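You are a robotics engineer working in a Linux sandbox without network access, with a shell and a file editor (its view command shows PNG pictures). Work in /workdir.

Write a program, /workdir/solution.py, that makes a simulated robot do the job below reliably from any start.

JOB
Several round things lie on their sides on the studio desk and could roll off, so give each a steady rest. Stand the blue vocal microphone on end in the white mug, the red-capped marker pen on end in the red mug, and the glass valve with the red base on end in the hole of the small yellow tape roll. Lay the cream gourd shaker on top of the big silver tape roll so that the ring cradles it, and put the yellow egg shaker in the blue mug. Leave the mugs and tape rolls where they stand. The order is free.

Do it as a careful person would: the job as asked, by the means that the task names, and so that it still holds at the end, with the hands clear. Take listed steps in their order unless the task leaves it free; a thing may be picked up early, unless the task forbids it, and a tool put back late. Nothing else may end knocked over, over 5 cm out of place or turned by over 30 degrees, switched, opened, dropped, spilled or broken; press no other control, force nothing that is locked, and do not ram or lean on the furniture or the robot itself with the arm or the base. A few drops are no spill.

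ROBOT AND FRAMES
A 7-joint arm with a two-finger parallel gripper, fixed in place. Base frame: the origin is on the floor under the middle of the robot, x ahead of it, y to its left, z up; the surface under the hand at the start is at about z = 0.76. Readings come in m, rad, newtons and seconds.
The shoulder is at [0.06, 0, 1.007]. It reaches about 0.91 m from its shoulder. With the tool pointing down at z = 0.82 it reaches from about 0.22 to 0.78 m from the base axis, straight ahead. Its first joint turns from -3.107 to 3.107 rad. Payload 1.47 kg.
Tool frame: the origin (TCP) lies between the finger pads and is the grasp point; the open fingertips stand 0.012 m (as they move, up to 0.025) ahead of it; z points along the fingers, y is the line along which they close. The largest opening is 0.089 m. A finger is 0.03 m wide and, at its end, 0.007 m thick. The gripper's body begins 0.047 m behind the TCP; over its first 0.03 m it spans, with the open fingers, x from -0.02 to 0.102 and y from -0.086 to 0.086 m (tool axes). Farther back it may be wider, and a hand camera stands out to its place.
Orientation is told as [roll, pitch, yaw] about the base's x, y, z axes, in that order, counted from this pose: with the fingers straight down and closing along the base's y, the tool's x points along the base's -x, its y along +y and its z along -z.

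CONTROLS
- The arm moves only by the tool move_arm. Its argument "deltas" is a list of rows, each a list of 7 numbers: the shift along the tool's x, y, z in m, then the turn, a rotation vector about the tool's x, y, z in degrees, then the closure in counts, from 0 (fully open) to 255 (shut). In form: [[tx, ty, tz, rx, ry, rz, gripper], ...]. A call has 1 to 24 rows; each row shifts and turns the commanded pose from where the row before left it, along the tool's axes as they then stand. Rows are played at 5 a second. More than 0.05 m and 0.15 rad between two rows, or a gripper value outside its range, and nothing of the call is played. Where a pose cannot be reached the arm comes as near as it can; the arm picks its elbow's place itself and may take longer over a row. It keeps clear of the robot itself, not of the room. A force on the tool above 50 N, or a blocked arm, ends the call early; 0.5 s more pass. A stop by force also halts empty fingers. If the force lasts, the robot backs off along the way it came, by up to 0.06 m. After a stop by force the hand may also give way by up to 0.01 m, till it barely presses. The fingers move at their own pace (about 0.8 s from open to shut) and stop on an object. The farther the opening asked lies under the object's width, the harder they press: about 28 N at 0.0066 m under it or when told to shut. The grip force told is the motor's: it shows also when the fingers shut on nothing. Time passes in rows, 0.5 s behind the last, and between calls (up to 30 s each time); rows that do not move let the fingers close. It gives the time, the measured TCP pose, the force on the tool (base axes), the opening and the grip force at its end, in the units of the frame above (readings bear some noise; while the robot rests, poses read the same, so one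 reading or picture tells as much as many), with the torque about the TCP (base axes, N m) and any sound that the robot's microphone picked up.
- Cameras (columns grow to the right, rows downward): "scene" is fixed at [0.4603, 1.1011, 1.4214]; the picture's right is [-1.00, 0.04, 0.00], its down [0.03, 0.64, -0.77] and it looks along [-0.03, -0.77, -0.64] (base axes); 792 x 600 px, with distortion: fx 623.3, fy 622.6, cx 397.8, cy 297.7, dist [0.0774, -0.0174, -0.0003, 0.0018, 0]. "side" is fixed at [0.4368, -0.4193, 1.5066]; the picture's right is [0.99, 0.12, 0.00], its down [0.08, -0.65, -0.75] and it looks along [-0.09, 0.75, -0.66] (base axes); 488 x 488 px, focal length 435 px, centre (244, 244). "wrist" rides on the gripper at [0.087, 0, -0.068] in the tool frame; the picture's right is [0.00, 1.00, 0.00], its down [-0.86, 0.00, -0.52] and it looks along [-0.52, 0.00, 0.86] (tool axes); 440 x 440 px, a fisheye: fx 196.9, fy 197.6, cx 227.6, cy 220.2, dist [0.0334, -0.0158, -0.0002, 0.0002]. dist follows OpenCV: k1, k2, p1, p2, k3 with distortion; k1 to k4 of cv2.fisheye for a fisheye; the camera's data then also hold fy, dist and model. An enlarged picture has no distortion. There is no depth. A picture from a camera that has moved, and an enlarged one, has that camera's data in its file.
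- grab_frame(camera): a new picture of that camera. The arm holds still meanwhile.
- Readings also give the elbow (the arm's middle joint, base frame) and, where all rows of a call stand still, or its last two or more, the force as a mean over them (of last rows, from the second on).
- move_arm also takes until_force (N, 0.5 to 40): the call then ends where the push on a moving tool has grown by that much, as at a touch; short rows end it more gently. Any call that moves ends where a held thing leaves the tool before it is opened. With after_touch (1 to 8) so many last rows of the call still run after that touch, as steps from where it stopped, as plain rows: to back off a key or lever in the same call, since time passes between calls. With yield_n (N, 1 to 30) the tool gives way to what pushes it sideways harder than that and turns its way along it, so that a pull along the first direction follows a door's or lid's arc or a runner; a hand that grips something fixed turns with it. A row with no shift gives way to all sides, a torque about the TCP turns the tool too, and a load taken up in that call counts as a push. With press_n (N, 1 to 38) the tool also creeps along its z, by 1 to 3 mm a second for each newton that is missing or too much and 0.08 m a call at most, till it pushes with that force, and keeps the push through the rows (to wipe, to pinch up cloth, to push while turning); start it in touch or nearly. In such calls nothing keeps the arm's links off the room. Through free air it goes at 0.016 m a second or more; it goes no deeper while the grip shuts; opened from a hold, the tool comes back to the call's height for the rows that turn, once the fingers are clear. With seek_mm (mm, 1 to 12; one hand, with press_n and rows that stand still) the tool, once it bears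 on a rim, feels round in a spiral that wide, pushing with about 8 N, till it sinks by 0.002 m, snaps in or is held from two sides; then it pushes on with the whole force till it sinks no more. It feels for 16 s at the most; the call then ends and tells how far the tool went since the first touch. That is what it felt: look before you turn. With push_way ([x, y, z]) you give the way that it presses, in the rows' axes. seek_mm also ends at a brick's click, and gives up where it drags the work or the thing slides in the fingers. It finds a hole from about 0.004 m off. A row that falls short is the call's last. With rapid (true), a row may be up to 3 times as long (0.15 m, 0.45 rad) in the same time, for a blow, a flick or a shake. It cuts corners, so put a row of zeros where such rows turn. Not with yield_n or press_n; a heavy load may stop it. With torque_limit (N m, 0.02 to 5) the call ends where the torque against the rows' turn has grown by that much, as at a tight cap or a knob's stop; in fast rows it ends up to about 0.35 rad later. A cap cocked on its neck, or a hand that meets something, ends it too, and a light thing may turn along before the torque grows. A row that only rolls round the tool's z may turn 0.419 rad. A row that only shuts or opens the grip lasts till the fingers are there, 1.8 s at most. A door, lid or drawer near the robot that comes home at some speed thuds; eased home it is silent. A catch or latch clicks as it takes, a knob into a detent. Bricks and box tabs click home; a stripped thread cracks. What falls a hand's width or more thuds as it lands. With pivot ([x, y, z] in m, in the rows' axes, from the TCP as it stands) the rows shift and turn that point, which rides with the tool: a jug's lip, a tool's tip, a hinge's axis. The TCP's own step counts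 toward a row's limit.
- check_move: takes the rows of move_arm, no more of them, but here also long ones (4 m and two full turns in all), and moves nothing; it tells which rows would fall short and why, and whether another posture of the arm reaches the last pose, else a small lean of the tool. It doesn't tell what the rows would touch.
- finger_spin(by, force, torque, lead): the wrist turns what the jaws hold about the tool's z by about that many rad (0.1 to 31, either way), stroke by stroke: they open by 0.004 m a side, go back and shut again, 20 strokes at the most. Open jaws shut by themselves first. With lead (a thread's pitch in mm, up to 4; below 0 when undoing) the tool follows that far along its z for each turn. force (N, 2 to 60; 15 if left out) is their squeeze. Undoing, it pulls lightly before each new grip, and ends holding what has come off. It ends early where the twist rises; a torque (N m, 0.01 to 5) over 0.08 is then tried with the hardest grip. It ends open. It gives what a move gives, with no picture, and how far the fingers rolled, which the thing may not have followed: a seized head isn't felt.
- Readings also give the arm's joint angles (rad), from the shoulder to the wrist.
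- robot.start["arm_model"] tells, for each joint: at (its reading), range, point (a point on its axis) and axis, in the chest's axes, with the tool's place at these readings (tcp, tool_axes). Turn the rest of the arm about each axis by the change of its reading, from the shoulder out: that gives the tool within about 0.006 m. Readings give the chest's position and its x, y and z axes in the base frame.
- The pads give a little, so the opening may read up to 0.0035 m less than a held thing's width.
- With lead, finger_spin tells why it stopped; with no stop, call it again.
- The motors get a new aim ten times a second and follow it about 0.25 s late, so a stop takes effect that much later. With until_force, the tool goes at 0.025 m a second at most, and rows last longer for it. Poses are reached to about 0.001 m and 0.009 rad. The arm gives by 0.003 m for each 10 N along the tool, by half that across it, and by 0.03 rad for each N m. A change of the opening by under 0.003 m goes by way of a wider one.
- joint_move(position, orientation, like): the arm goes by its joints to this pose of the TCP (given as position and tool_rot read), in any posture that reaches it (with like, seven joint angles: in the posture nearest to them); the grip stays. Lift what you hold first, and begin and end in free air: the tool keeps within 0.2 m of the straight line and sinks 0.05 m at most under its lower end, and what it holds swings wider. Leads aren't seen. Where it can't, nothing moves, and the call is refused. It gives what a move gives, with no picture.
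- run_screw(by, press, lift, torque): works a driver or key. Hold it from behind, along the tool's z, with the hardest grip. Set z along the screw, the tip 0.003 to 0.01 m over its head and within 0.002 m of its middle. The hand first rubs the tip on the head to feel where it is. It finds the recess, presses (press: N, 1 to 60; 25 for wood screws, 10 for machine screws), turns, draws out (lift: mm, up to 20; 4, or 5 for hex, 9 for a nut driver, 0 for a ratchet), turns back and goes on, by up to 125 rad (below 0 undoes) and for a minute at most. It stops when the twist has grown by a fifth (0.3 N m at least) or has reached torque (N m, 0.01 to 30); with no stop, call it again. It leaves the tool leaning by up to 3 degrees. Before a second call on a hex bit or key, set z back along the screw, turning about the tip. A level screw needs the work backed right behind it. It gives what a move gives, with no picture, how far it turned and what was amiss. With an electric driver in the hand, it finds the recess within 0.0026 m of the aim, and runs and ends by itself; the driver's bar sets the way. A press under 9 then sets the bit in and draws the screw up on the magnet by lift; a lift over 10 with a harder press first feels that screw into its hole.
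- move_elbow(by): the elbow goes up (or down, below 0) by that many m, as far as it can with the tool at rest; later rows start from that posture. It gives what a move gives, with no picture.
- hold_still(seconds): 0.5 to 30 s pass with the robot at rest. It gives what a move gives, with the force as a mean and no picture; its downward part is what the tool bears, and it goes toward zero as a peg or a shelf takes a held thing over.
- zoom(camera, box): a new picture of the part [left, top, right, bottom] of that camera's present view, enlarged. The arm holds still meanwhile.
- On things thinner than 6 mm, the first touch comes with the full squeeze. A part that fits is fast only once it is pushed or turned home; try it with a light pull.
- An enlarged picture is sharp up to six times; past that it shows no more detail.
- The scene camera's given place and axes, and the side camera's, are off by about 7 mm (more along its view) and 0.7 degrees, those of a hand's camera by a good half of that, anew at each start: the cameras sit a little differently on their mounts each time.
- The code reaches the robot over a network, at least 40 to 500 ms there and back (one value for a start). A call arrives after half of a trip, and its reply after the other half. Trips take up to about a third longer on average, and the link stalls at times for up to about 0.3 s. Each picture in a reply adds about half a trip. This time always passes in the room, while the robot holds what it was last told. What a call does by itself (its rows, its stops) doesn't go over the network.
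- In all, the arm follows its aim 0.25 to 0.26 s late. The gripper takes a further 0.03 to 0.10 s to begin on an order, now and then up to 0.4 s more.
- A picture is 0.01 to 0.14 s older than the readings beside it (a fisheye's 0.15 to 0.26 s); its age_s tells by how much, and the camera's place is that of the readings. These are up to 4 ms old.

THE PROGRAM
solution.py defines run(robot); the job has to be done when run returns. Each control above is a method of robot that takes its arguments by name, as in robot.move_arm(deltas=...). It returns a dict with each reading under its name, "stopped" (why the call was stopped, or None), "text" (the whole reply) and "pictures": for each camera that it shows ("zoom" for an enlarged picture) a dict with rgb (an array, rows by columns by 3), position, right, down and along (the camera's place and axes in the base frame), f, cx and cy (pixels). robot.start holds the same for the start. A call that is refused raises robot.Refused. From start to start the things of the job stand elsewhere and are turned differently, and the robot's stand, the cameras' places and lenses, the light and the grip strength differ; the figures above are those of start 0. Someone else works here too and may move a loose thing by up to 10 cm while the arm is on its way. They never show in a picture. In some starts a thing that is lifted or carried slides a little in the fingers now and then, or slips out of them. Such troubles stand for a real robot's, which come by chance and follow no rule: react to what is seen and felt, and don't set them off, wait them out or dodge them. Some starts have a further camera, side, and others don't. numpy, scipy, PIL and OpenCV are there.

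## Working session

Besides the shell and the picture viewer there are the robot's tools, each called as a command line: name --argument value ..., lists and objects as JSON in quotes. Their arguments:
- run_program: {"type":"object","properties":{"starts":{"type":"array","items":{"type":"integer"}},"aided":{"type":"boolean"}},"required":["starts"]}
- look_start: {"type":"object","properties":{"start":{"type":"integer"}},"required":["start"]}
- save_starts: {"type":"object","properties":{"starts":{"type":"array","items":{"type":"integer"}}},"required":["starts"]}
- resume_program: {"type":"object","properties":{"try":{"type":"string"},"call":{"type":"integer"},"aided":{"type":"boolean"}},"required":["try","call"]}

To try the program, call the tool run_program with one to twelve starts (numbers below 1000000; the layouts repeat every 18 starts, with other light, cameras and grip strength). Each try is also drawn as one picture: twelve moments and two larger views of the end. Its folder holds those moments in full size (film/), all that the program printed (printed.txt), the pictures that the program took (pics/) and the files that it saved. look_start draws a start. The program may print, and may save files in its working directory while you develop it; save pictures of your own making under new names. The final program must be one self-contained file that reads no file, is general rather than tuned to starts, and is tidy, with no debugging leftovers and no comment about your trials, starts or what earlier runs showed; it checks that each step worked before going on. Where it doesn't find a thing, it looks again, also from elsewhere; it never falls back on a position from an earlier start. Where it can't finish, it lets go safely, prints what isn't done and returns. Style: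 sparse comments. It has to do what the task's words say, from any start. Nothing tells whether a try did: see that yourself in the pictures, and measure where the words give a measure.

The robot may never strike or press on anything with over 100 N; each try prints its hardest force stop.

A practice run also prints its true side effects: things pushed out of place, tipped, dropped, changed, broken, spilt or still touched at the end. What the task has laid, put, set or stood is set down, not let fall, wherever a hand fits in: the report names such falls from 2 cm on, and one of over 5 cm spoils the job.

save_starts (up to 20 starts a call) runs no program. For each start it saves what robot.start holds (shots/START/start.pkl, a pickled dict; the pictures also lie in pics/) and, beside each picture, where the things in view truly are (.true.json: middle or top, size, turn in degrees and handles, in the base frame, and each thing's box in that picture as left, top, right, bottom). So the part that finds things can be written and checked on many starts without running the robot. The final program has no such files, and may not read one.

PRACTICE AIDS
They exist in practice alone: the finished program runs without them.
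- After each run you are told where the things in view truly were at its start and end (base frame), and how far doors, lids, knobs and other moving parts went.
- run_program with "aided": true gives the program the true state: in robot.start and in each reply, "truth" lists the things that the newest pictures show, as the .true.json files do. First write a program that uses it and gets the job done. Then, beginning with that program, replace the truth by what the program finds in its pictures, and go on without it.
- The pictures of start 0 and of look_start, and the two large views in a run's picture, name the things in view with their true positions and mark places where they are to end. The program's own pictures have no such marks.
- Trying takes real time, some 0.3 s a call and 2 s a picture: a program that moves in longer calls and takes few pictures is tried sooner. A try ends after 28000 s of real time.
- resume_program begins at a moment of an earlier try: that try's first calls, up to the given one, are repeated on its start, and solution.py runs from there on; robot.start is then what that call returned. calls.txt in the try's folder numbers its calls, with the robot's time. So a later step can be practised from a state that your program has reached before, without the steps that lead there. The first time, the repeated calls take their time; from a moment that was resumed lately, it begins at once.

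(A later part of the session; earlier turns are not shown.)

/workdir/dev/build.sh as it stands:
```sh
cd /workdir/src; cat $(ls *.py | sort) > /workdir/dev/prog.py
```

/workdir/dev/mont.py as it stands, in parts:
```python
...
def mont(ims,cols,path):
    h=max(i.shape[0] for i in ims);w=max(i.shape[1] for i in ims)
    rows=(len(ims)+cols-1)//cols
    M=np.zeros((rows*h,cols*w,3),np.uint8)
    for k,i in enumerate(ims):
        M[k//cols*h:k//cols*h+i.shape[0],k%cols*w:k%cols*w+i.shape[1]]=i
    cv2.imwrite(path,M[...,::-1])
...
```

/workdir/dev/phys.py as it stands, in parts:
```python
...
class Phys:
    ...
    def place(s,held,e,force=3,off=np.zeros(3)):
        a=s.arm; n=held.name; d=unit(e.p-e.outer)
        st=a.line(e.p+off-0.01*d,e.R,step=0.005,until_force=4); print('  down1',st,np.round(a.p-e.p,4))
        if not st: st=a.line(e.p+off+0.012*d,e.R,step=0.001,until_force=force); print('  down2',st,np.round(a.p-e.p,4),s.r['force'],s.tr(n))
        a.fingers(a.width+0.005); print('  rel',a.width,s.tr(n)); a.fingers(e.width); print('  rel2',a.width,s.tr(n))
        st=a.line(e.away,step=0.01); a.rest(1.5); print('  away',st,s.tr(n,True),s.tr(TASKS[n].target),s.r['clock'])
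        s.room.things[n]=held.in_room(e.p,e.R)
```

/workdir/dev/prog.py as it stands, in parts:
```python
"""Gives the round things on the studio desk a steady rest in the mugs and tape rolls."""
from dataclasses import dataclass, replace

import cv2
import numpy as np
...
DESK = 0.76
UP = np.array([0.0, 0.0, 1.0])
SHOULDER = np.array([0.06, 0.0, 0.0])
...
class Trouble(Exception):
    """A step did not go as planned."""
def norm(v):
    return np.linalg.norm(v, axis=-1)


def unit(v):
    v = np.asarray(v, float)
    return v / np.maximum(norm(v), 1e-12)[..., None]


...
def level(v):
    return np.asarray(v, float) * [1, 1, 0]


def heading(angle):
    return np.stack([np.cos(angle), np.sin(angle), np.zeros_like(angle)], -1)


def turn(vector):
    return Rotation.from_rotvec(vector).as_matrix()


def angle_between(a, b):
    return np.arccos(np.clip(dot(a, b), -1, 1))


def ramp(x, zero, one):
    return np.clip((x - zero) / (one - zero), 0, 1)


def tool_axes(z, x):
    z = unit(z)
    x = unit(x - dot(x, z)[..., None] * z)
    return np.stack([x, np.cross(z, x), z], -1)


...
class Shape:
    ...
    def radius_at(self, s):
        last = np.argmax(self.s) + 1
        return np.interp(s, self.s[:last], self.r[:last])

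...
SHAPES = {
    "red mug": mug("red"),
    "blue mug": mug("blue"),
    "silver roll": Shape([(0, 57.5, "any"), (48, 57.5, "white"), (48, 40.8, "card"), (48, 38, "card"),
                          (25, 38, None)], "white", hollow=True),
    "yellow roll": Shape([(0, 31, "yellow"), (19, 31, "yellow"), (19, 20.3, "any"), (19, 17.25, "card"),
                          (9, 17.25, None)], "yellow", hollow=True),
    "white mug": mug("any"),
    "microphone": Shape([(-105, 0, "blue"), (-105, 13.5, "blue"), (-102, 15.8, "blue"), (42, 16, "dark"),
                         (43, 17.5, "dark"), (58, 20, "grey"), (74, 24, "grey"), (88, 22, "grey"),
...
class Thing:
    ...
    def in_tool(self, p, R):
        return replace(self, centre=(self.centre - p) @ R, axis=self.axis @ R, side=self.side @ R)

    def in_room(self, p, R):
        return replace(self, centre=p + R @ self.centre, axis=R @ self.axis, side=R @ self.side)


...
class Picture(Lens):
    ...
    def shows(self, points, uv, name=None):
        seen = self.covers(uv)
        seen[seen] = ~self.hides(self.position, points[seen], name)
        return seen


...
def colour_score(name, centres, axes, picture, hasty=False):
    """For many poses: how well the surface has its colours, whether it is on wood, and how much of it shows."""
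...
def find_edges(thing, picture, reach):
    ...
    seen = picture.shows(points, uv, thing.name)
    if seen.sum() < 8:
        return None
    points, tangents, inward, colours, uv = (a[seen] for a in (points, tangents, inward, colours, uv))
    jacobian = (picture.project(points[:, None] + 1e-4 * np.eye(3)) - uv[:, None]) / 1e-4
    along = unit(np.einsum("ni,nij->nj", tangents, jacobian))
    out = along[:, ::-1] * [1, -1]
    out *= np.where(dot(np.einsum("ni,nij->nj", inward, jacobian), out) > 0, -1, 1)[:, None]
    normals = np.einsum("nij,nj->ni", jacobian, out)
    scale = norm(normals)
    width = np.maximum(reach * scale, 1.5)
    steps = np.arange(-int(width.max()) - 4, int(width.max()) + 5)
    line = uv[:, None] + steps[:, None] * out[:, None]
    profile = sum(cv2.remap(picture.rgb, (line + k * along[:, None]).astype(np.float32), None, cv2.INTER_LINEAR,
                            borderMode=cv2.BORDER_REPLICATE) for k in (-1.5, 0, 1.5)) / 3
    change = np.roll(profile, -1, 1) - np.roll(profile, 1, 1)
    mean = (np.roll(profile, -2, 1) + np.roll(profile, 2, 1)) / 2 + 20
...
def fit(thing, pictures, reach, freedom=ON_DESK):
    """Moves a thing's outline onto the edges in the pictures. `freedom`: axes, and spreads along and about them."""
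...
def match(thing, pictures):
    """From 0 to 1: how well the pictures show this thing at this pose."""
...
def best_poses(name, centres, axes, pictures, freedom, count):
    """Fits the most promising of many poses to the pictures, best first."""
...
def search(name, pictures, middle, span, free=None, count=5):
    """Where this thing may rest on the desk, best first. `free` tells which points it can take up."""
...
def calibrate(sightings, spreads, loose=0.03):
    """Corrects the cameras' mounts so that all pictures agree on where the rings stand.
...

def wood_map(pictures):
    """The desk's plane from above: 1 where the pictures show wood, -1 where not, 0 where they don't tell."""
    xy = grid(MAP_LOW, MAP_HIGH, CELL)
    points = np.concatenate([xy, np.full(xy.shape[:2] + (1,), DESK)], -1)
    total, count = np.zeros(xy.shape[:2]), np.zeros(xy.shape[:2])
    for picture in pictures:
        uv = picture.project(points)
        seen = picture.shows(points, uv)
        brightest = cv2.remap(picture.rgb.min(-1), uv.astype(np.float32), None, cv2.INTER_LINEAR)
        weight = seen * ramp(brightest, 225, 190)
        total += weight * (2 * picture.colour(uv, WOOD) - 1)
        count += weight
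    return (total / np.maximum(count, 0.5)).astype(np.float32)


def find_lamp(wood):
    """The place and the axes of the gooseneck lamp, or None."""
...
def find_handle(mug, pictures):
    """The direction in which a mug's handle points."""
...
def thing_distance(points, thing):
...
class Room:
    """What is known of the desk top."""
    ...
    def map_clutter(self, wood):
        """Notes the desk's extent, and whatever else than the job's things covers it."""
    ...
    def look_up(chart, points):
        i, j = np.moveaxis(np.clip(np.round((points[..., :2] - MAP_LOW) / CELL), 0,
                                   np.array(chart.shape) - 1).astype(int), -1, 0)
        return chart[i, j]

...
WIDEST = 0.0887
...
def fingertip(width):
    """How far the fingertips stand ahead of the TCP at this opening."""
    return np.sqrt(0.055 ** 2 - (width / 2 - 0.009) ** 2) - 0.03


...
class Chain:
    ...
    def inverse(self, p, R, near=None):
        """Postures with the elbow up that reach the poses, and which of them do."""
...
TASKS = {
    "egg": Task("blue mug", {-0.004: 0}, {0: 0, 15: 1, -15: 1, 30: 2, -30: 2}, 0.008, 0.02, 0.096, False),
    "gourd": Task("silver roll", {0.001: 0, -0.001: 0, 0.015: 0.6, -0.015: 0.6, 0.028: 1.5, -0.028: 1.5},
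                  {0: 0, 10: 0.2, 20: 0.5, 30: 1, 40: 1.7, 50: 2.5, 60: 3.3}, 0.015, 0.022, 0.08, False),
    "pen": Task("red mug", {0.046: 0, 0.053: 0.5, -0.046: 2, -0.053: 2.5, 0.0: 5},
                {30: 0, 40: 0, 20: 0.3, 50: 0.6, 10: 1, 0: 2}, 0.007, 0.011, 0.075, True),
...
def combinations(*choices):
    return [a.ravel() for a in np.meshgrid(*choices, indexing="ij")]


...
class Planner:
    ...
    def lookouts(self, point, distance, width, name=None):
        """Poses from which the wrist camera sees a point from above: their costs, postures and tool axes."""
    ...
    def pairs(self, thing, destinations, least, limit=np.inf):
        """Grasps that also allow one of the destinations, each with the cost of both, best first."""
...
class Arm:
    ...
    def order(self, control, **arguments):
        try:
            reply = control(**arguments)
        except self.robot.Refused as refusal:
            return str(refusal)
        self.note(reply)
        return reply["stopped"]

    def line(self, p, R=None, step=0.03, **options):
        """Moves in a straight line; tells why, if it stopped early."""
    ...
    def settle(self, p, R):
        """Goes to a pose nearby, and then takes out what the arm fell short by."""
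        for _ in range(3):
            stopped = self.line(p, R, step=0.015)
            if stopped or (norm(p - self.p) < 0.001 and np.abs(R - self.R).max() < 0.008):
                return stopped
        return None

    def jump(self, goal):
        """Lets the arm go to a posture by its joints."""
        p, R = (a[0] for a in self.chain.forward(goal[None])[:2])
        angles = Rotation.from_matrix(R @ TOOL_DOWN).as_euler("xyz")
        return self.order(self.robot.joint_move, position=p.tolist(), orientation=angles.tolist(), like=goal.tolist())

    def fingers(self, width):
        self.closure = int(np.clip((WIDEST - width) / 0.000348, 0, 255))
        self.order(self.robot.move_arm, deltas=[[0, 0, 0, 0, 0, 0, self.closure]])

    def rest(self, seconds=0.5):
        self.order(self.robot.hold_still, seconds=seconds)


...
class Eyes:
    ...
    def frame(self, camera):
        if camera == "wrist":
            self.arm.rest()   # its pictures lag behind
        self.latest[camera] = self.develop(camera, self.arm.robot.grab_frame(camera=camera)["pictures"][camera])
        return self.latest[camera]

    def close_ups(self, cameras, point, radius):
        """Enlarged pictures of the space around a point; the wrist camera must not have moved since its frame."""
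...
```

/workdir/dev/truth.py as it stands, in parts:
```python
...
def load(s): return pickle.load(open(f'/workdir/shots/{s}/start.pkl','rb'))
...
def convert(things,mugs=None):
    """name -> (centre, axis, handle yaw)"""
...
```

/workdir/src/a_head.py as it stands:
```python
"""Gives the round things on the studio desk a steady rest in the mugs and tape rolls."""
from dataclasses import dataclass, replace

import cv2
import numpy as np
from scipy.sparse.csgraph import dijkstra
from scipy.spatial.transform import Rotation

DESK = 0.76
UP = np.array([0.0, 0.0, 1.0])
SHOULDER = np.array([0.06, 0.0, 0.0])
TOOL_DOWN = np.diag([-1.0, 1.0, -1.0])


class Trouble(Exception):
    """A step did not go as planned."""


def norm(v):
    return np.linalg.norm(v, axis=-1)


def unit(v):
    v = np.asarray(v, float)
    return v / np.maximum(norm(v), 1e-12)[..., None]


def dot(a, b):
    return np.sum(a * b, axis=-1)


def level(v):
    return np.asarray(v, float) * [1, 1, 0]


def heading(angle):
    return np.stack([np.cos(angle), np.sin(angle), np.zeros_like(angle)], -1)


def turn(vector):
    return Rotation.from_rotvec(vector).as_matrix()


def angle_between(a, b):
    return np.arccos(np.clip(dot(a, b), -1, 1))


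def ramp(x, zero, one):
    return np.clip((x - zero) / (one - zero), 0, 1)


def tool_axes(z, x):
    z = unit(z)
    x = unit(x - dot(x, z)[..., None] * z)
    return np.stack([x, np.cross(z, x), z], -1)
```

```bash
cd /workdir; export OPENBLAS_NUM_THREADS=1; cat > src/i_job.py <<'E'
# ---------------------------------------------------------------- keeping track of the things

RINGS = [name for name, shape in SHAPES.items() if shape.hollow]
SURE = 0.33
AT_REST = (np.eye(3), np.array([0.01, 0.01, 0.004, 0.15, 0.15, 0.3]))
IN_FINGERS = np.array([0.01, 0.001, 0.01, 0.01, 0.2, 0.01])


def resting_poses(thing, target):
    """Centres and axes that a thing may have come to rest with in its target, after being let go as `thing`."""
    shape = thing.shape
    if not TASKS[thing.name].stands:
        x, y, yaw = combinations([-0.012, 0, 0.012], [-0.012, 0, 0.012], np.radians(np.arange(0, 360, 20)))
        height = 0.03 if thing.name == "egg" else 0.082
        return target.centre + np.column_stack([x, y, np.full(len(x), height)]), heading(yaw)
    sense = np.sign(thing.axis[2])
    if thing.name == "valve":
        return target.centre[None] + TASKS["valve"].floor * UP, UP[None]
    play = target.shape.bore - shape.radius_at(0.0)
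    slide, yaw = combinations(np.linspace(0, play, 4), np.radians(np.arange(0, 360, 15)))
    axes = unit((play + slide)[:, None] * heading(yaw) + 0.095 * UP)
    centres = target.centre + 0.009 * UP - slide[:, None] * heading(yaw) - shape.foot * axes
    upright = target.centre + level(thing.centre - target.centre) + (0.007 - shape.foot) * UP
    return np.vstack([upright, centres]), sense * np.vstack([UP, axes])


class Scout:
    """Moves the empty or laden hand about, and finds out where things are."""

    def __init__(self, robot):
        self.arm, self.room = Arm(robot), Room()
        self.eyes, self.planner = Eyes(self.arm, self.room), Planner(self.arm.chain, self.room)
        self.held, self.done = None, set()
        scene = self.eyes.latest["scene"]
        aim = scene.told + scene.told_axes[2] * (DESK - scene.told[2]) / scene.told_axes[2, 2]
        self.bearing = np.arctan2(aim[1], aim[0] - SHOULDER[0])

    def travel(self, goal):
        route = self.planner.route(self.arm.q, goal, self.arm.width, self.held)
        if route is None:
            raise Trouble("no clear way")
        for posture in route:
            expect(self.arm.jump(posture))

    def overview(self, swings, radius=0.47):
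        """Wrist pictures from high above the desk."""
        swings = np.array(swings, float)
        p = SHOULDER + radius * heading(self.bearing + 0.4 * swings) + 1.18 * UP
        q, ok = self.arm.chain.inverse(p, tool_axes(0 * p - UP, heading(self.bearing + 1.7 * swings)))
        pictures = []
        for posture in q[ok] if self.arm.q[6] * q[0, 6] > 0 else q[ok][::-1]:
            self.travel(posture)
            pictures.append(self.eyes.frame("wrist"))
        return pictures

    def inspect(self, point, distance, name=None):
        """Yields wrist pictures of a point, each from another side."""
        cost, q, R = self.planner.lookouts(point, distance, self.arm.width, name)
        for _ in range(min(len(q), 4)):
            k = np.argmin(cost + travel(self.arm.q, q))
            cost = cost + 3 * ramp(angle_between(R[:, :, 0], R[k, :, 0]), 2.2, 0)
            try:
                self.travel(q[k])
            except Trouble:
                continue
            yield self.eyes.frame("wrist")

    def find(self, name, pictures, middle=np.zeros(3), span=1.05):
        """Looks for a thing on the desk, and notes where it is if the pictures show it well enough."""
        shape, known = SHAPES[name], self.room.things.get(name)

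        def free(centres):
            gaps = [norm(level(centres - other.centre)) - other.shape.radius if other.shape.hollow
                    else thing_distance(level(centres) + other.centre[2] * UP, other)
                    for other in self.room.things.values() if other.name not in self.done | {name}
                    and not (self.held and other.name == self.held.name)]
            if self.room.inland is not None:
                gaps.append(self.room.look_up(self.room.inland, centres) + shape.radius * 0.5 - 0.001)
            return np.min(gaps + [np.ones(len(centres))], 0) > 0.5 * shape.radius

        found = search(name, pictures, middle, span, free)[:1]
        if known is not None and abs(known.centre[2] - DESK - shape.rest) < 0.003:
            stayed = fit(known, pictures, 0.004)
            if not found or stayed.score > found[0].score - 0.05:
                found = [stayed]
        if found and found[0].score > SURE:
            self.room.things[name] = found[0]
            if "mug" in name and (known is None or norm(known.centre - found[0].centre) > 0.008):
                self.room.handles[name] = find_handle(found[0], pictures)
            return True
        return False

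    def refresh(self, pictures):
        """Notices things that someone has moved."""
        for name, thing in list(self.room.things.items()):
            if name in self.done or (self.held and name == self.held.name):
                continue
            seen = sum(colour_score(name, thing.centre[None], thing.axis[None], picture)[2][0] for picture in pictures)
            if seen > 0.5 and match(thing, pictures) < 0.25:
                self.find(name, pictures, thing.centre, 0.13)

    def tune_cameras(self, views):
        """Corrects all camera mounts by the rings in these wrist pictures and in the fixed cameras' latest."""
        rings = [self.room.things[name] for name in RINGS if name in self.room.things]
        sightings = [(view, fit(ring, [view], 0.006)) for view in views for ring in rings]
        for camera in self.eyes.fixed:
            picture = self.eyes.latest[camera]
            sightings += [(picture, seen) for ring in rings
                          for seen in search(ring.name, [picture], ring.centre, 0.05, count=3)[:1]]
        sightings = [(picture, ring) for picture, ring in sightings if ring.score > 0.3]
        if sightings:
            spreads = [(error, np.repeat([0.0025, 0.004] if camera == "wrist" else [0.006, 0.008], 3))
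                       for camera, error in self.eyes.errors.items()]
            self.room.things.update(calibrate(sightings, spreads))

    def survey(self):
        expect(self.arm.line(level(self.arm.p) + max(self.arm.p[2], 1.18) * UP))
        views = self.overview([-1, 0, 1])
        for name in RINGS:
            self.find(name, views)
        self.tune_cameras(views)
        pictures = views + [self.eyes.latest[camera] for camera in self.eyes.fixed]
        for name in SHAPES:
            if name not in self.room.things:
                self.find(name, pictures)
        for name in self.room.handles:
            self.room.handles[name] = find_handle(self.room.things[name], pictures)
        wood = wood_map(pictures, self.room)
        self.room.lamp = find_lamp(wood)
        self.room.map_clutter(wood)
        if "yellow roll" in self.room.things:
            near = islice(self.inspect(self.room.things["yellow roll"].centre, 0.22, "yellow roll"), 2)
            self.tune_cameras(views + list(near))

    def seek_out(self, name):
        """Looks all over the desk for a thing, from one place after another."""
        known = self.room.things.get(name)
        for swings, radius in (([0], 0.47), ([-0.7, 0.7], 0.38), ([-1.6, 1.6], 0.45)):
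            pictures = self.overview(swings, radius) + [self.eyes.frame(camera) for camera in self.eyes.fixed]
            if self.find(name, pictures):
                return
            hints = search(name, pictures, np.zeros(3), 1.05)[:1] + ([known] if known else [])
            for hint in hints:
                if self.find(name, self.eyes.close_ups(self.eyes.errors, hint.centre, 0.13), hint.centre, 0.13):
                    return
        raise Trouble(f"the {name} is not to be seen")

    def gauge(self, pictures):
        """Measures how the held thing sits in the fingers; it may have slid or turned between the pads."""
        held, p, R = self.held, self.arm.p, self.arm.R
        pad = np.array([0, 0, fingertip(self.arm.width) - 0.012])
        along, across, twist = combinations(np.linspace(-0.03, 0.03, 13), [-0.007, 0, 0.007],
                                            np.radians(np.arange(-48, 49, 8)))
        turns = turn(twist[:, None] * [0, 1, 0])
        offsets = held.centre - pad + np.outer(along, held.axis) + np.outer(across, np.cross([0, 1, 0], held.axis))
        centres = p + (pad + np.einsum("nij,nj->ni", turns, offsets)) @ R.T
        best = fit(held.in_room(p, R), pictures, 0.004, (R, IN_FINGERS))
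        for other in best_poses(held.name, centres, turns @ held.axis @ R.T, pictures, (R, IN_FINGERS), 3)[:1]:
            if other.score > best.score + 0.06:
                best = replace(other, side=best.side)
        if best.score > 0.2:
            self.held = best.in_tool(p, R)
            self.room.things[held.name] = best

    def shows_at_rest(self, name, pictures):
        target = self.room.things[TASKS[name].target]
        found = best_poses(name, *resting_poses(self.room.things[name], target), pictures, AT_REST, 3)
        if found and found[0].score > SURE and is_at_rest(found[0], target):
            self.room.things[name] = found[0]
            return True
        return False

    def confirm(self, name):
        """Whether the thing rests where it should; looks from further sides until that is clear."""
        target = self.room.things[TASKS[name].target]
        spot = target.centre + {"egg": 0.05, "pen": 0.12, "microphone": 0.14}.get(name, TASKS[name].floor) * UP
        pictures = [self.eyes.frame("wrist")] + self.eyes.close_ups(["scene"], spot, 0.11)
        if self.shows_at_rest(name, pictures):
            return True
        for view in islice(self.inspect(spot, 0.24, name), 2):
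            if self.shows_at_rest(name, [view]) or self.shows_at_rest(
                    name, self.eyes.close_ups(self.eyes.errors, spot, 0.11)):
                return True
            if self.find(name, [view]):
                break
        return False


def is_at_rest(thing, target):
    task, offset = TASKS[thing.name], thing.centre - target.centre
    if thing.name == "valve":
        return norm(level(offset)) < 0.005 and offset[2] < task.floor + 0.005 and thing.axis[2] > 0.98
    if thing.name == "gourd":
        return norm(level(offset)) < 0.022 and abs(offset[2] - task.floor) < 0.012
    return norm(level(offset)) < target.shape.bore + 0.005 and offset[2] < task.floor + 0.012


def expect(stopped):
    if stopped:
        raise Trouble(stopped)


# ---------------------------------------------------------------- the job

class Job(Scout):
    def choose(self, name, direct):
        """The best grasp, and whether it allows to put the thing in its place."""
        thing, planner = self.room.things[name], self.planner
        options = [(planner.placings, 0.003, 7), (planner.layings, 0.003, 7),
                   (planner.placings, -0.003, np.inf), (planner.layings, -0.003, np.inf)]
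        for destinations, least, limit in options[::2] if direct else options:
            for _, grasp in planner.pairs(thing, destinations, least, limit)[:4]:
                if planner.route(self.arm.q, grasp.q, grasp.width):
                    return grasp, destinations == planner.placings
        raise Trouble(f"no way to take the {name}")

    def pick_up(self, name, direct):
        arm = self.arm
        for _ in range(4):
            planned = self.room.things[name]
            grasp, final = self.choose(name, direct)
            arm.fingers(grasp.width)
            self.travel(grasp.q)
            pictures = [self.eyes.frame("wrist"), self.eyes.frame("scene")]
            if not (self.find(name, pictures, planned.centre, 0.13) or self.find(
                    name, self.eyes.close_ups(self.eyes.errors, planned.centre, 0.13), planned.centre, 0.13)):
                self.seek_out(name)
                continue
            self.refresh(pictures)
            thing = self.room.things[name]
            swivel = np.arcsin(np.cross(planned.axis, thing.axis)[2]) * np.sign(planned.axis @ thing.axis)
            turned = angle_between(planned.axis, thing.axis) if TASKS[name].stands else abs(swivel)
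            if norm(thing.centre - planned.centre) < 0.008 and turned < (0.4 if name == "egg" else 0.12):
                break
        else:
            raise Trouble(f"the {name} does not stay put")
        change = turn(swivel * UP)
        p, outer, away = (thing.centre + change @ (point - planned.centre)
                          for point in (grasp.p, grasp.outer, grasp.away))
        R = change @ grasp.R
        expect(arm.settle(outer, R))
        touched = arm.line(p, R, step=0.005, until_force=8)
        if touched and norm(arm.p - p) > 0.004:
            arm.line(outer, R)
            raise Trouble(f"the hand touched something on its way to the {name}")
        arm.fingers(0)
        if not -0.007 < arm.width - 2 * thing.shape.radius_at(0.0) < 0.012:
            arm.fingers(grasp.width)
            arm.line(outer, R)
            raise Trouble(f"the fingers missed the {name}")
        held = thing.in_tool(arm.p, arm.R)
        self.held = replace(held, centre=held.centre * [1, 0, 1], axis=unit(held.axis * [1, 0, 1]))
        expect(arm.line(away, R, step=0.01))
        return final

    def holds(self):
        return self.held is not None and self.arm.width > self.held.shape.radius

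    def carry(self, destinations, skip=0):
        """Takes the held thing to just above the best of the destinations that it can get to."""
        for least in (0.003, -0.003):
            ends = sorted(destinations(self.held, self.arm.width, least),
                          key=lambda end: end.cost + 2 * travel(self.arm.q, end.q))
            for end in ends[:12:2]:
                if np.abs(end.q - self.arm.q).max() < 0.15:
                    return end
                if self.planner.route(self.arm.q, end.q, self.arm.width, self.held):
                    self.travel(end.q)
                    return end
        raise Trouble(f"no way to put the {self.held.name} down")

    def lower(self, end, beyond):
        """Lets the held thing down till it touches; tells how far short of its planned place that was."""
        way = unit(end.p - end.outer)
        expect(self.arm.settle(end.outer, end.R))
        if not self.arm.line(end.p - 0.013 * way, end.R, step=0.005, until_force=4):
            self.arm.line(end.p + beyond * way, end.R, step=0.0012, until_force=2.5)
        if not self.holds():
            raise Trouble(f"the {self.held.name} slipped out")
        return (end.p - self.arm.p) @ way

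    def let_go(self, end):
        arm = self.arm
        self.room.things[self.held.name], self.held = self.held.in_room(arm.p, arm.R), None
        arm.fingers(arm.width + 0.005)
        if end.width > arm.width + 0.003:
            arm.fingers(end.width)
        arm.line(arm.p + end.away - end.p, step=0.01)

    def put_in_place(self):
        arm, name = self.arm, self.held.name
        target = TASKS[name].target
        end = self.carry(self.planner.placings)
        for _ in range(5):
            self.room.things[name] = self.held.in_room(arm.p, arm.R)
            spot = (self.room.things[name].centre + self.room.things[target].centre + 0.05 * UP) / 2
            pictures = [self.eyes.frame("wrist")] + self.eyes.close_ups(
                self.eyes.fixed, spot, 0.18 if name == "microphone" else 0.13)
            self.gauge(pictures)
            if not self.find(target, pictures, self.room.things[target].centre, 0.13):
                self.find(target, [self.eyes.frame(camera) for camera in self.eyes.errors],
                          self.room.things[target].centre, 0.13)
            before, end = arm.p, self.carry(self.planner.placings)
            if norm(arm.p - before) > 0.001 or norm(end.outer - arm.p) > 0.02:
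                expect(arm.settle(end.outer, end.R))
                continue
            short = self.lower(end, 0.012 if name == "egg" else 0.03)
            if name == "valve" and 0.004 < short < 0.014:
                arm.feel_in(-UP)
                short = arm.p[2] - end.p[2]
            if short < {"valve": 0.004, "gourd": 0.01}.get(name, 0.018):
                return self.let_go(end)
            expect(arm.line(end.outer, end.R, step=0.01))
        raise Trouble(f"the {name} does not go into the {target}")

    def lay_down(self):
        end = self.carry(self.planner.layings)
        self.room.things[self.held.name] = self.held.in_room(self.arm.p, self.arm.R)
        self.gauge([self.eyes.frame("wrist")] + self.eyes.close_ups(["scene"], self.arm.p, 0.15))
        end = self.carry(self.planner.layings)
        self.lower(end, 0.02)
        self.let_go(end)

    def free_hand(self):
        """After trouble: sets down what the hand still holds, and opens it."""
        self.arm.rest(1.5)
        if self.holds():
            try:
                self.lay_down()
            except Trouble:
                if self.holds():
                    self.arm.line(self.arm.p * [1, 1, 0] + DESK * UP, step=0.003, until_force=4)
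        if self.held is not None:
            self.held = None
            self.arm.fingers(min(WIDEST, self.arm.width + 0.02))
            self.arm.line(self.arm.p + 0.05 * UP - 0.03 * self.arm.R[:, 2], step=0.005, until_force=10)

    def stow(self, name, direct):
        for needed in (TASKS[name].target, name):
            if needed not in self.room.things:
                self.seek_out(needed)
        for _ in range(3):
            if self.pick_up(name, direct):
                self.put_in_place()
                if not self.confirm(name):
                    raise Trouble(f"the {name} is not seen at rest")
                return self.done.add(name)
            self.lay_down()
            self.find(name, [self.eyes.frame("wrist"), self.eyes.frame("scene")], self.room.things[name].centre, 0.13)

    def attempt(self, name, direct):
        try:
            self.stow(name, direct)
        except Trouble as trouble:
            print(f"{name}: {trouble}")
            carried = self.held is not None or (name in self.room.things and self.room.things[name].score == 0)
            self.free_hand()
            if carried:
                self.room.things.pop(name)

    def review(self):
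        """Checks once more, with the hand clear, that all that was done still holds."""
        pictures = self.overview([0]) + [self.eyes.frame(camera) for camera in self.eyes.fixed]
        for name in sorted(self.done):
            if not self.shows_at_rest(name, pictures) and not self.confirm(name):
                self.done.remove(name)
                self.room.things.pop(name)

    def work(self):
        self.survey()
        for lap in range(4):
            for name in TASKS:
                if name not in self.done:
                    self.attempt(name, direct=lap == 0)
            self.review()
            if len(self.done) == len(TASKS):
                return


def run(robot):
    job = Job(robot)
    try:
        job.work()
    except Trouble as trouble:
        print(f"Giving up: {trouble}")
        job.free_hand()
    left = [f"the {name} is not at rest with the {task.target}" for name, task in TASKS.items() if name not in job.done]
    print("Not done: " + "; ".join(left) if left else "All five things are at rest.")
E
python3 - <<'E'
f='src/a_head.py'; s=open(f).read()
s=s.replace("from dataclasses import dataclass, replace\n","from dataclasses import dataclass, replace\nfrom itertools import islice\n")
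open(f,'w').write(s)
f='src/g_arm.py'; s=open(f).read()
s=s.replace('''    def fingers(self''','''    def feel_in(self, way):
        """Feels round in a small spiral until the held thing sinks into its hole."""
        self.order(self.robot.move_arm, deltas=[[0, 0, 0, 0, 0, 0, self.closure]] * 2, press_n=3, seek_mm=5,
                   push_way=(way @ self.R).tolist())

    def fingers(self''')
open(f,'w').write(s)
f='src/d_room.py'; s=open(f).read()
s=s.replace("def wood_map(pictures):","def wood_map(pictures, room):")
s=s.replace("seen = picture.shows(points, uv)\n        brightest","seen = picture.shows(points, uv)\n        brightest")
s=s.replace("def wood_map(pictures, room):","def wood_map(pictures):")
open(f,'w').write(s)
f='src/i_job.py'; s=open(f).read()
s=s.replace("wood_map(pictures, self.room)","wood_map(pictures)")
open(f,'w').write(s)
E
sh dev/build.sh
cat > dev/guard.py <<'E'
import time,signal,pickle
class Overdue(BaseException): pass
class Guard:
    """Development wrapper: ends a try that takes too long or makes too many calls, and logs replies."""
    def __init__(s,robot,seconds=900,calls=700):
        s._r=robot; s._t=time.time(); s._n=0; s._lim=(seconds,calls); s.start=robot.start; s.Refused=robot.Refused; s.last=robot.start
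        s.log=[('start',{},s.slim(robot.start))]; s.waited=0
        try:
            def boom(*a): raise Overdue('alarm')
            signal.signal(signal.SIGALRM,boom); signal.alarm(int(seconds)+60)
        except Exception as e: print('no alarm',e)
    @staticmethod
    def slim(r):
        r=dict(r); r['pictures']={c:{k:v for k,v in p.items() if k!='rgb'} for c,p in r.get('pictures',{}).items()}; return r
    def save(s): pickle.dump(s.log,open('log.pkl','wb'))
    def __getattr__(s,name):
        f=getattr(s._r,name)
        def call(**k):
            s._n+=1; t=time.time()
            if t-s._t>s._lim[0] or s._n>s._lim[1]: raise Overdue(f'{s._n} calls {time.time()-s._t:.0f}s')
            try: s.last=f(**k)
            except s.Refused as e:
                s.log.append((name,k,str(e))); print('REFUSED',name,e); raise
            s.waited+=time.time()-t
            s.log.append((name,k,s.slim(s.last))); return s.last
        return call
E
cat > solution.py <<'E'
import sys,time; sys.path.insert(0,'/workdir/dev')
from prog import *
from guard import Guard
from truth import convert
def run(robot):
    t=time.time(); robot=Guard(robot,300,100)
    try:
        job=Job(robot); job.survey()
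        T=convert(robot.start['truth'])
        print('t',time.strftime('%T'),round(time.time()-t),round(robot.waited),{c:np.round(e*1000,1).tolist() for c,e in job.eyes.errors.items()}, job.room.lamp and np.round(job.room.lamp[0],3))
        print([(n,round(th.score,2),round(1000*norm(level(th.centre-T[n][0])),1)) for n,th in job.room.things.items() if n in T])
    finally: robot.save()
E
```

```text
(no output)
```

run_program --starts '[3,4,11]' --aided true

```text
start 3: the program ran to its end; ended at 12 s after 10 calls; force stops 0; side effects: none; picture: runs/012_start3/film.png
truly, at the start (base frame, m): gourd shaker middle [0.781, 0.052, 0.795], turned -49.0 degrees; duct tape middle [0.427, 0.079, 0.784], turned 14.0 degrees; egg shaker middle [0.196, 0.316, 0.781], turned -39.0 degrees; mug middle [0.478, 0.592, 0.807], turned -49.0 degrees; marker pen middle [0.414, 0.516, 0.769], turned 106.0 degrees; mug middle [0.326, 0.173, 0.807], turned 46.0 degrees; vocal microphone middle [0.616, 0.458, 0.784], turned -25.0 degrees; mug middle [0.742, 0.24, 0.807], turned 42.0 degrees; amplifier valve middle [0.39, 0.361, 0.775], turned 86.0 degrees; insulating tape middle [0.573, 0.275, 0.769], turned -135.0 degrees; right gooseneck lamp switch middle [0.668, -0.081, 0.789], turned to 38.0 degrees (shut 0.0, open 38.0)
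truly, at the end (base frame, m): gourd shaker middle [0.781, 0.052, 0.795], turned -49.0 degrees; duct tape middle [0.427, 0.079, 0.784], turned 14.0 degrees; egg shaker middle [0.196, 0.316, 0.781], turned -39.0 degrees; mug middle [0.478, 0.592, 0.807], turned -49.0 degrees; marker pen middle [0.414, 0.516, 0.769], turned 106.0 degrees; mug middle [0.326, 0.173, 0.807], turned 46.0 degrees; vocal microphone middle [0.616, 0.458, 0.784], turned -25.0 degrees; mug middle [0.742, 0.24, 0.807], turned 42.0 degrees; amplifier valve middle [0.39, 0.361, 0.775], turned 86.0 degrees; insulating tape middle [0.573, 0.275, 0.769], turned -135.0 degrees
truly, parts that move: right gooseneck lamp switch turns from 0 (shut) to 38 (open) degrees: 38 at the start, 38 to 38 on the way, 38 at the end
t 04:27:52 62 17 {'scene': [-5.0, -2.1, -2.6, 5.9, -10.5, 3.8], 'wrist': [-2.5, -0.3, -1.0, 0.7, -3.7, 0.4], 'side': [0.8, -1.1, -0.6, 1.3, 0.7, -0.1]} [ 0.675 -0.095  0.76 ]
[('red mug', 0.62, np.float64(2.7)), ('silver roll', 0.51, np.float64(0.6)), ('blue mug', 0.34, np.float64(7.8)), ('white mug', 0.49, np.float64(3.6)), ('microphone', 0.51, np.float64(4.7)), ('gourd', 0.37, np.float64(2.0)), ('egg', 0.74, np.float64(3.5)), ('pen', 0.45, np.float64(3.5)), ('valve', 0.37, np.float64(465.0))]

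start 4: the program ran to its end; ended at 49 s after 16 calls; force stops 0; side effects: none; picture: runs/012_start4/film.png
truly, at the start (base frame, m): gourd shaker middle [0.779, -0.021, 0.795], turned 88.0 degrees; duct tape middle [0.609, 0.047, 0.784], turned 67.0 degrees; egg shaker middle [0.42, 0.194, 0.781], turned -29.0 degrees; mug middle [0.33, 0.396, 0.807], turned 90.0 degrees; marker pen middle [0.273, 0.23, 0.769], turned 91.0 degrees; mug middle [0.452, -0.11, 0.807], turned -172.0 degrees; vocal microphone middle [0.526, 0.312, 0.784], turned -113.0 degrees; mug middle [0.745, 0.345, 0.807], turned -43.0 degrees; amplifier valve middle [0.451, 0.063, 0.775], turned -157.0 degrees; insulating tape middle [0.61, 0.178, 0.769], turned -90.0 degrees
truly, at the end (base frame, m): gourd shaker middle [0.779, -0.021, 0.795], turned 88.0 degrees; duct tape middle [0.609, 0.047, 0.784], turned 67.0 degrees; egg shaker middle [0.42, 0.194, 0.781], turned -29.0 degrees; mug middle [0.33, 0.396, 0.807], turned 90.0 degrees; marker pen middle [0.273, 0.23, 0.769], turned 91.0 degrees; mug middle [0.452, -0.11, 0.807], turned -172.0 degrees; vocal microphone middle [0.526, 0.312, 0.784], turned -113.0 degrees; mug middle [0.745, 0.345, 0.807], turned -43.0 degrees; amplifier valve middle [0.451, 0.063, 0.775], turned -157.0 degrees; insulating tape middle [0.61, 0.178, 0.769], turned -90.0 degrees; transport remote save button middle [0.906, 0.299, 0.788], slid to -0.0 (shut 0.0, open 0.004); transport remote record button middle [0.908, 0.331, 0.788], slid to -0.0 (shut 0.0, open 0.004); right gooseneck lamp switch middle [0.979, -0.035, 0.789], turned to 38.0 degrees (shut 0.0, open 38.0); transport remote tempo knob middle [0.949, 0.315, 0.804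], turned to 180.0 degrees (shut 0.0, open 270.0); transport remote play button middle [0.91, 0.363, 0.788], slid to -0.0 (shut 0.0, open 0.004); keyboard c six key middle [0.668, 0.487, 0.8], turned to -0.0 degrees (shut 0.0, open 2.0)
truly, parts that move: keyboard c six key turns from 0 (shut) to 2 (open) degrees: -0 at the start, -0 to -0 on the way, -0 at the end; keyboard b five key turns from 0 (shut) to 2 (open) degrees: -0 at the start, -0 to -0 on the way, -0 at the end; keyboard a five key turns from 0 (shut) to 2 (open) degrees: -0 at the start, -0 to -0 on the way, -0 at the end; keyboard a sharp five key turns from 0 (shut) to 2 (open) degrees: -0 at the start, -0 to -0 on the way, -0 at the end; keyboard g five key turns from 0 (shut) to 2 (open) degrees: -0 at the start, -0 to -0 on the way, -0 at the end; transport remote save button slides from 0 (shut) to 4 (open) mm: -0 at the start, -0 to -0 on the way, -0 at the end; transport remote record button slides from 0 (shut) to 4 (open) mm: -0 at the start, -0 to -0 on the way, -0 at the end; transport remote tempo knob turns from 0 (shut) to 270 (open) degrees: 180 at the start, 180 to 180 on the way, 180 at the end
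t 04:28:25 94 49 {'scene': [-2.2, 1.5, -2.0, -4.2, -7.6, -8.0], 'wrist': [-2.5, 0.8, 7.1, 0.4, 2.8, 2.2], 'side': [-2.3, 1.8, -1.2, -4.8, -0.8, 2.3]} [ 1.   -0.05  0.76]
[('red mug', 0.63, np.float64(3.5)), ('silver roll', 0.48, np.float64(1.4)), ('yellow roll', 0.53, np.float64(0.8)), ('white mug', 0.69, np.float64(1.0)), ('microphone', 0.62, np.float64(1.4)), ('gourd', 0.38, np.float64(5.7)), ('egg', 0.75, np.float64(1.3)), ('pen', 0.56, np.float64(3.7)), ('valve', 0.55, np.float64(4.1))]

start 11: the program ran to its end; ended at 50 s after 16 calls; force stops 0; side effects: none; picture: runs/012_start11/film.png
truly, at the start (base frame, m): gourd shaker middle [0.774, 0.053, 0.795], turned -176.0 degrees; duct tape middle [0.474, 0.03, 0.784], turned 16.0 degrees; egg shaker middle [0.157, 0.46, 0.781], turned -148.0 degrees; mug middle [0.492, 0.665, 0.807], turned 45.0 degrees; marker pen middle [0.37, 0.648, 0.769], turned -135.0 degrees; mug middle [0.339, 0.253, 0.807], turned -12.0 degrees; vocal microphone middle [0.496, 0.518, 0.784], turned -62.0 degrees; mug middle [0.703, 0.38, 0.807], turned 167.0 degrees; amplifier valve middle [0.247, 0.367, 0.775], turned 139.0 degrees; insulating tape middle [0.525, 0.367, 0.769], turned 44.0 degrees
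truly, at the end (base frame, m): gourd shaker middle [0.774, 0.053, 0.795], turned -176.0 degrees; duct tape middle [0.474, 0.03, 0.784], turned 16.0 degrees; egg shaker middle [0.157, 0.46, 0.781], turned -148.0 degrees; mug middle [0.492, 0.665, 0.807], turned 45.0 degrees; marker pen middle [0.37, 0.648, 0.769], turned -135.0 degrees; mug middle [0.339, 0.253, 0.807], turned -12.0 degrees; vocal microphone middle [0.496, 0.518, 0.784], turned -62.0 degrees; mug middle [0.703, 0.38, 0.807], turned 167.0 degrees; amplifier valve middle [0.247, 0.367, 0.775], turned 139.0 degrees; insulating tape middle [0.525, 0.367, 0.769], turned 44.0 degrees; transport remote save button middle [0.817, 0.243, 0.788], slid to -0.0 (shut 0.0, open 0.004); transport remote record button middle [0.841, 0.264, 0.788], slid to -0.0 (shut 0.0, open 0.004); desk writing board middle [0.427, 0.416, 0.679], slid to 0.0 (shut 0.0, open 0.32); transport remote tempo knob middle [0.858, 0.224, 0.804], turned to 180.0 degrees (shut 0.0, open 270.0); transport remote play button middle [0.865, 0.285, 0.788], slid to -0.0 (shut 0.0, open 0.004); transport remote stop button middle [0.889, 0.306, 0.788], slid to -0.0 (shut 0.0, open 0.004)
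truly, parts that move: right gooseneck lamp switch turns from 0 (shut) to 38 (open) degrees: 38 at the start, 38 to 38 on the way, 38 at the end; desk writing board slides from 0 (shut) to 320 (open) mm: 0 at the start, 0 to 0 on the way, 0 at the end; keyboard c six key turns from 0 (shut) to 2 (open) degrees: -0 at the start, -0 to -0 on the way, -0 at the end; keyboard b five key turns from 0 (shut) to 2 (open) degrees: -0 at the start, -0 to -0 on the way, -0 at the end; transport remote save button slides from 0 (shut) to 4 (open) mm: -0 at the start, -0 to -0 on the way, -0 at the end; keyboard a five key turns from 0 (shut) to 2 (open) degrees: -0 at the start, -0 to -0 on the way, -0 at the end; transport remote record button slides from 0 (shut) to 4 (open) mm: -0 at the start, -0 to -0 on the way, -0 at the end; transport remote tempo knob turns from 0 (shut) to 270 (open) degrees: 180 at the start, 180 to 180 on the way, 180 at the end
t 04:28:28 96 51 {'scene': [3.7, -0.7, 4.2, -1.5, 6.4, -1.7], 'wrist': [-1.4, 1.5, 1.2, 1.9, -1.3, -1.7], 'side': [-2.3, 1.3, -5.3, 1.4, -4.2, -3.2]} [ 0.64 -0.06  0.76]
[('red mug', 0.64, np.float64(0.6)), ('silver roll', 0.74, np.float64(1.2)), ('yellow roll', 0.74, np.float64(0.9)), ('white mug', 0.72, np.float64(0.7)), ('blue mug', 0.5, np.float64(2.0)), ('microphone', 0.6, np.float64(1.0)), ('gourd', 0.47, np.float64(4.2)), ('egg', 0.8, np.float64(2.0)), ('pen', 0.65, np.float64(3.3)), ('valve', 0.4, np.float64(841.1))]
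```

```bash
cd /workdir; export OPENBLAS_NUM_THREADS=1; cat > dev/logs.py <<'E'
import sys,pickle,glob,os,cv2,numpy as np,json
sys.path.insert(0,'/workdir/dev')
def rundir(tag): return glob.glob(f'/workdir/runs/{tag}*')[0] if not os.path.isdir(f'/workdir/runs/{tag}') else f'/workdir/runs/{tag}'
def load_log(tag):
    d=rundir(tag); log=pickle.load(open(d+'/log.pkl','rb')); files=sorted(glob.glob(d+'/pics/*.png')); k=0
    for i,(n,a,r) in enumerate(log):
        if isinstance(r,str): continue
        if i==0:
            for c,p in r['pictures'].items(): p['file']=f'{d}/pics/000_{c}.png'
            files=[f for f in files if not os.path.basename(f).startswith('000_')]
        else:
            for c,p in r['pictures'].items(): p['file']=files[k]; k+=1
    return log
def full(r):
    r=dict(r); r['pictures']={c:dict(p,rgb=cv2.imread(p['file'])[...,::-1].copy()) for c,p in r['pictures'].items()}; return r
class End(BaseException): pass
class Replay:
    class Refused(Exception): pass
    def __init__(s,log): s.log=log; s.i=0; s.start=s.last=full(log[0][2])
    def __getattr__(s,name):
        def call(**k):
            s.i+=1
            if s.i>=len(s.log) or s.log[s.i][0]!=name: raise End(f'{s.i} {name}')
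            r=s.log[s.i][2]
            if isinstance(r,str): raise s.Refused(r)
            s.last=full(r); return s.last
        return call
E
python3 - <<'E'
import sys; sys.path.insert(0,'/workdir/dev')
from logs import *; from mont import mont
ims=[]
for t in ('012_start3','012_start4','012_start11'):
    L=load_log(t); w=[full(r)['pictures']['wrist']['rgb'] for n,a,r in L[1:] if n=='grab_frame']
    ims+=(w+[np.zeros_like(w[0])]*2)[:4]
mont(ims,4,'v/a.png')
E
```

```text
(no output)
```

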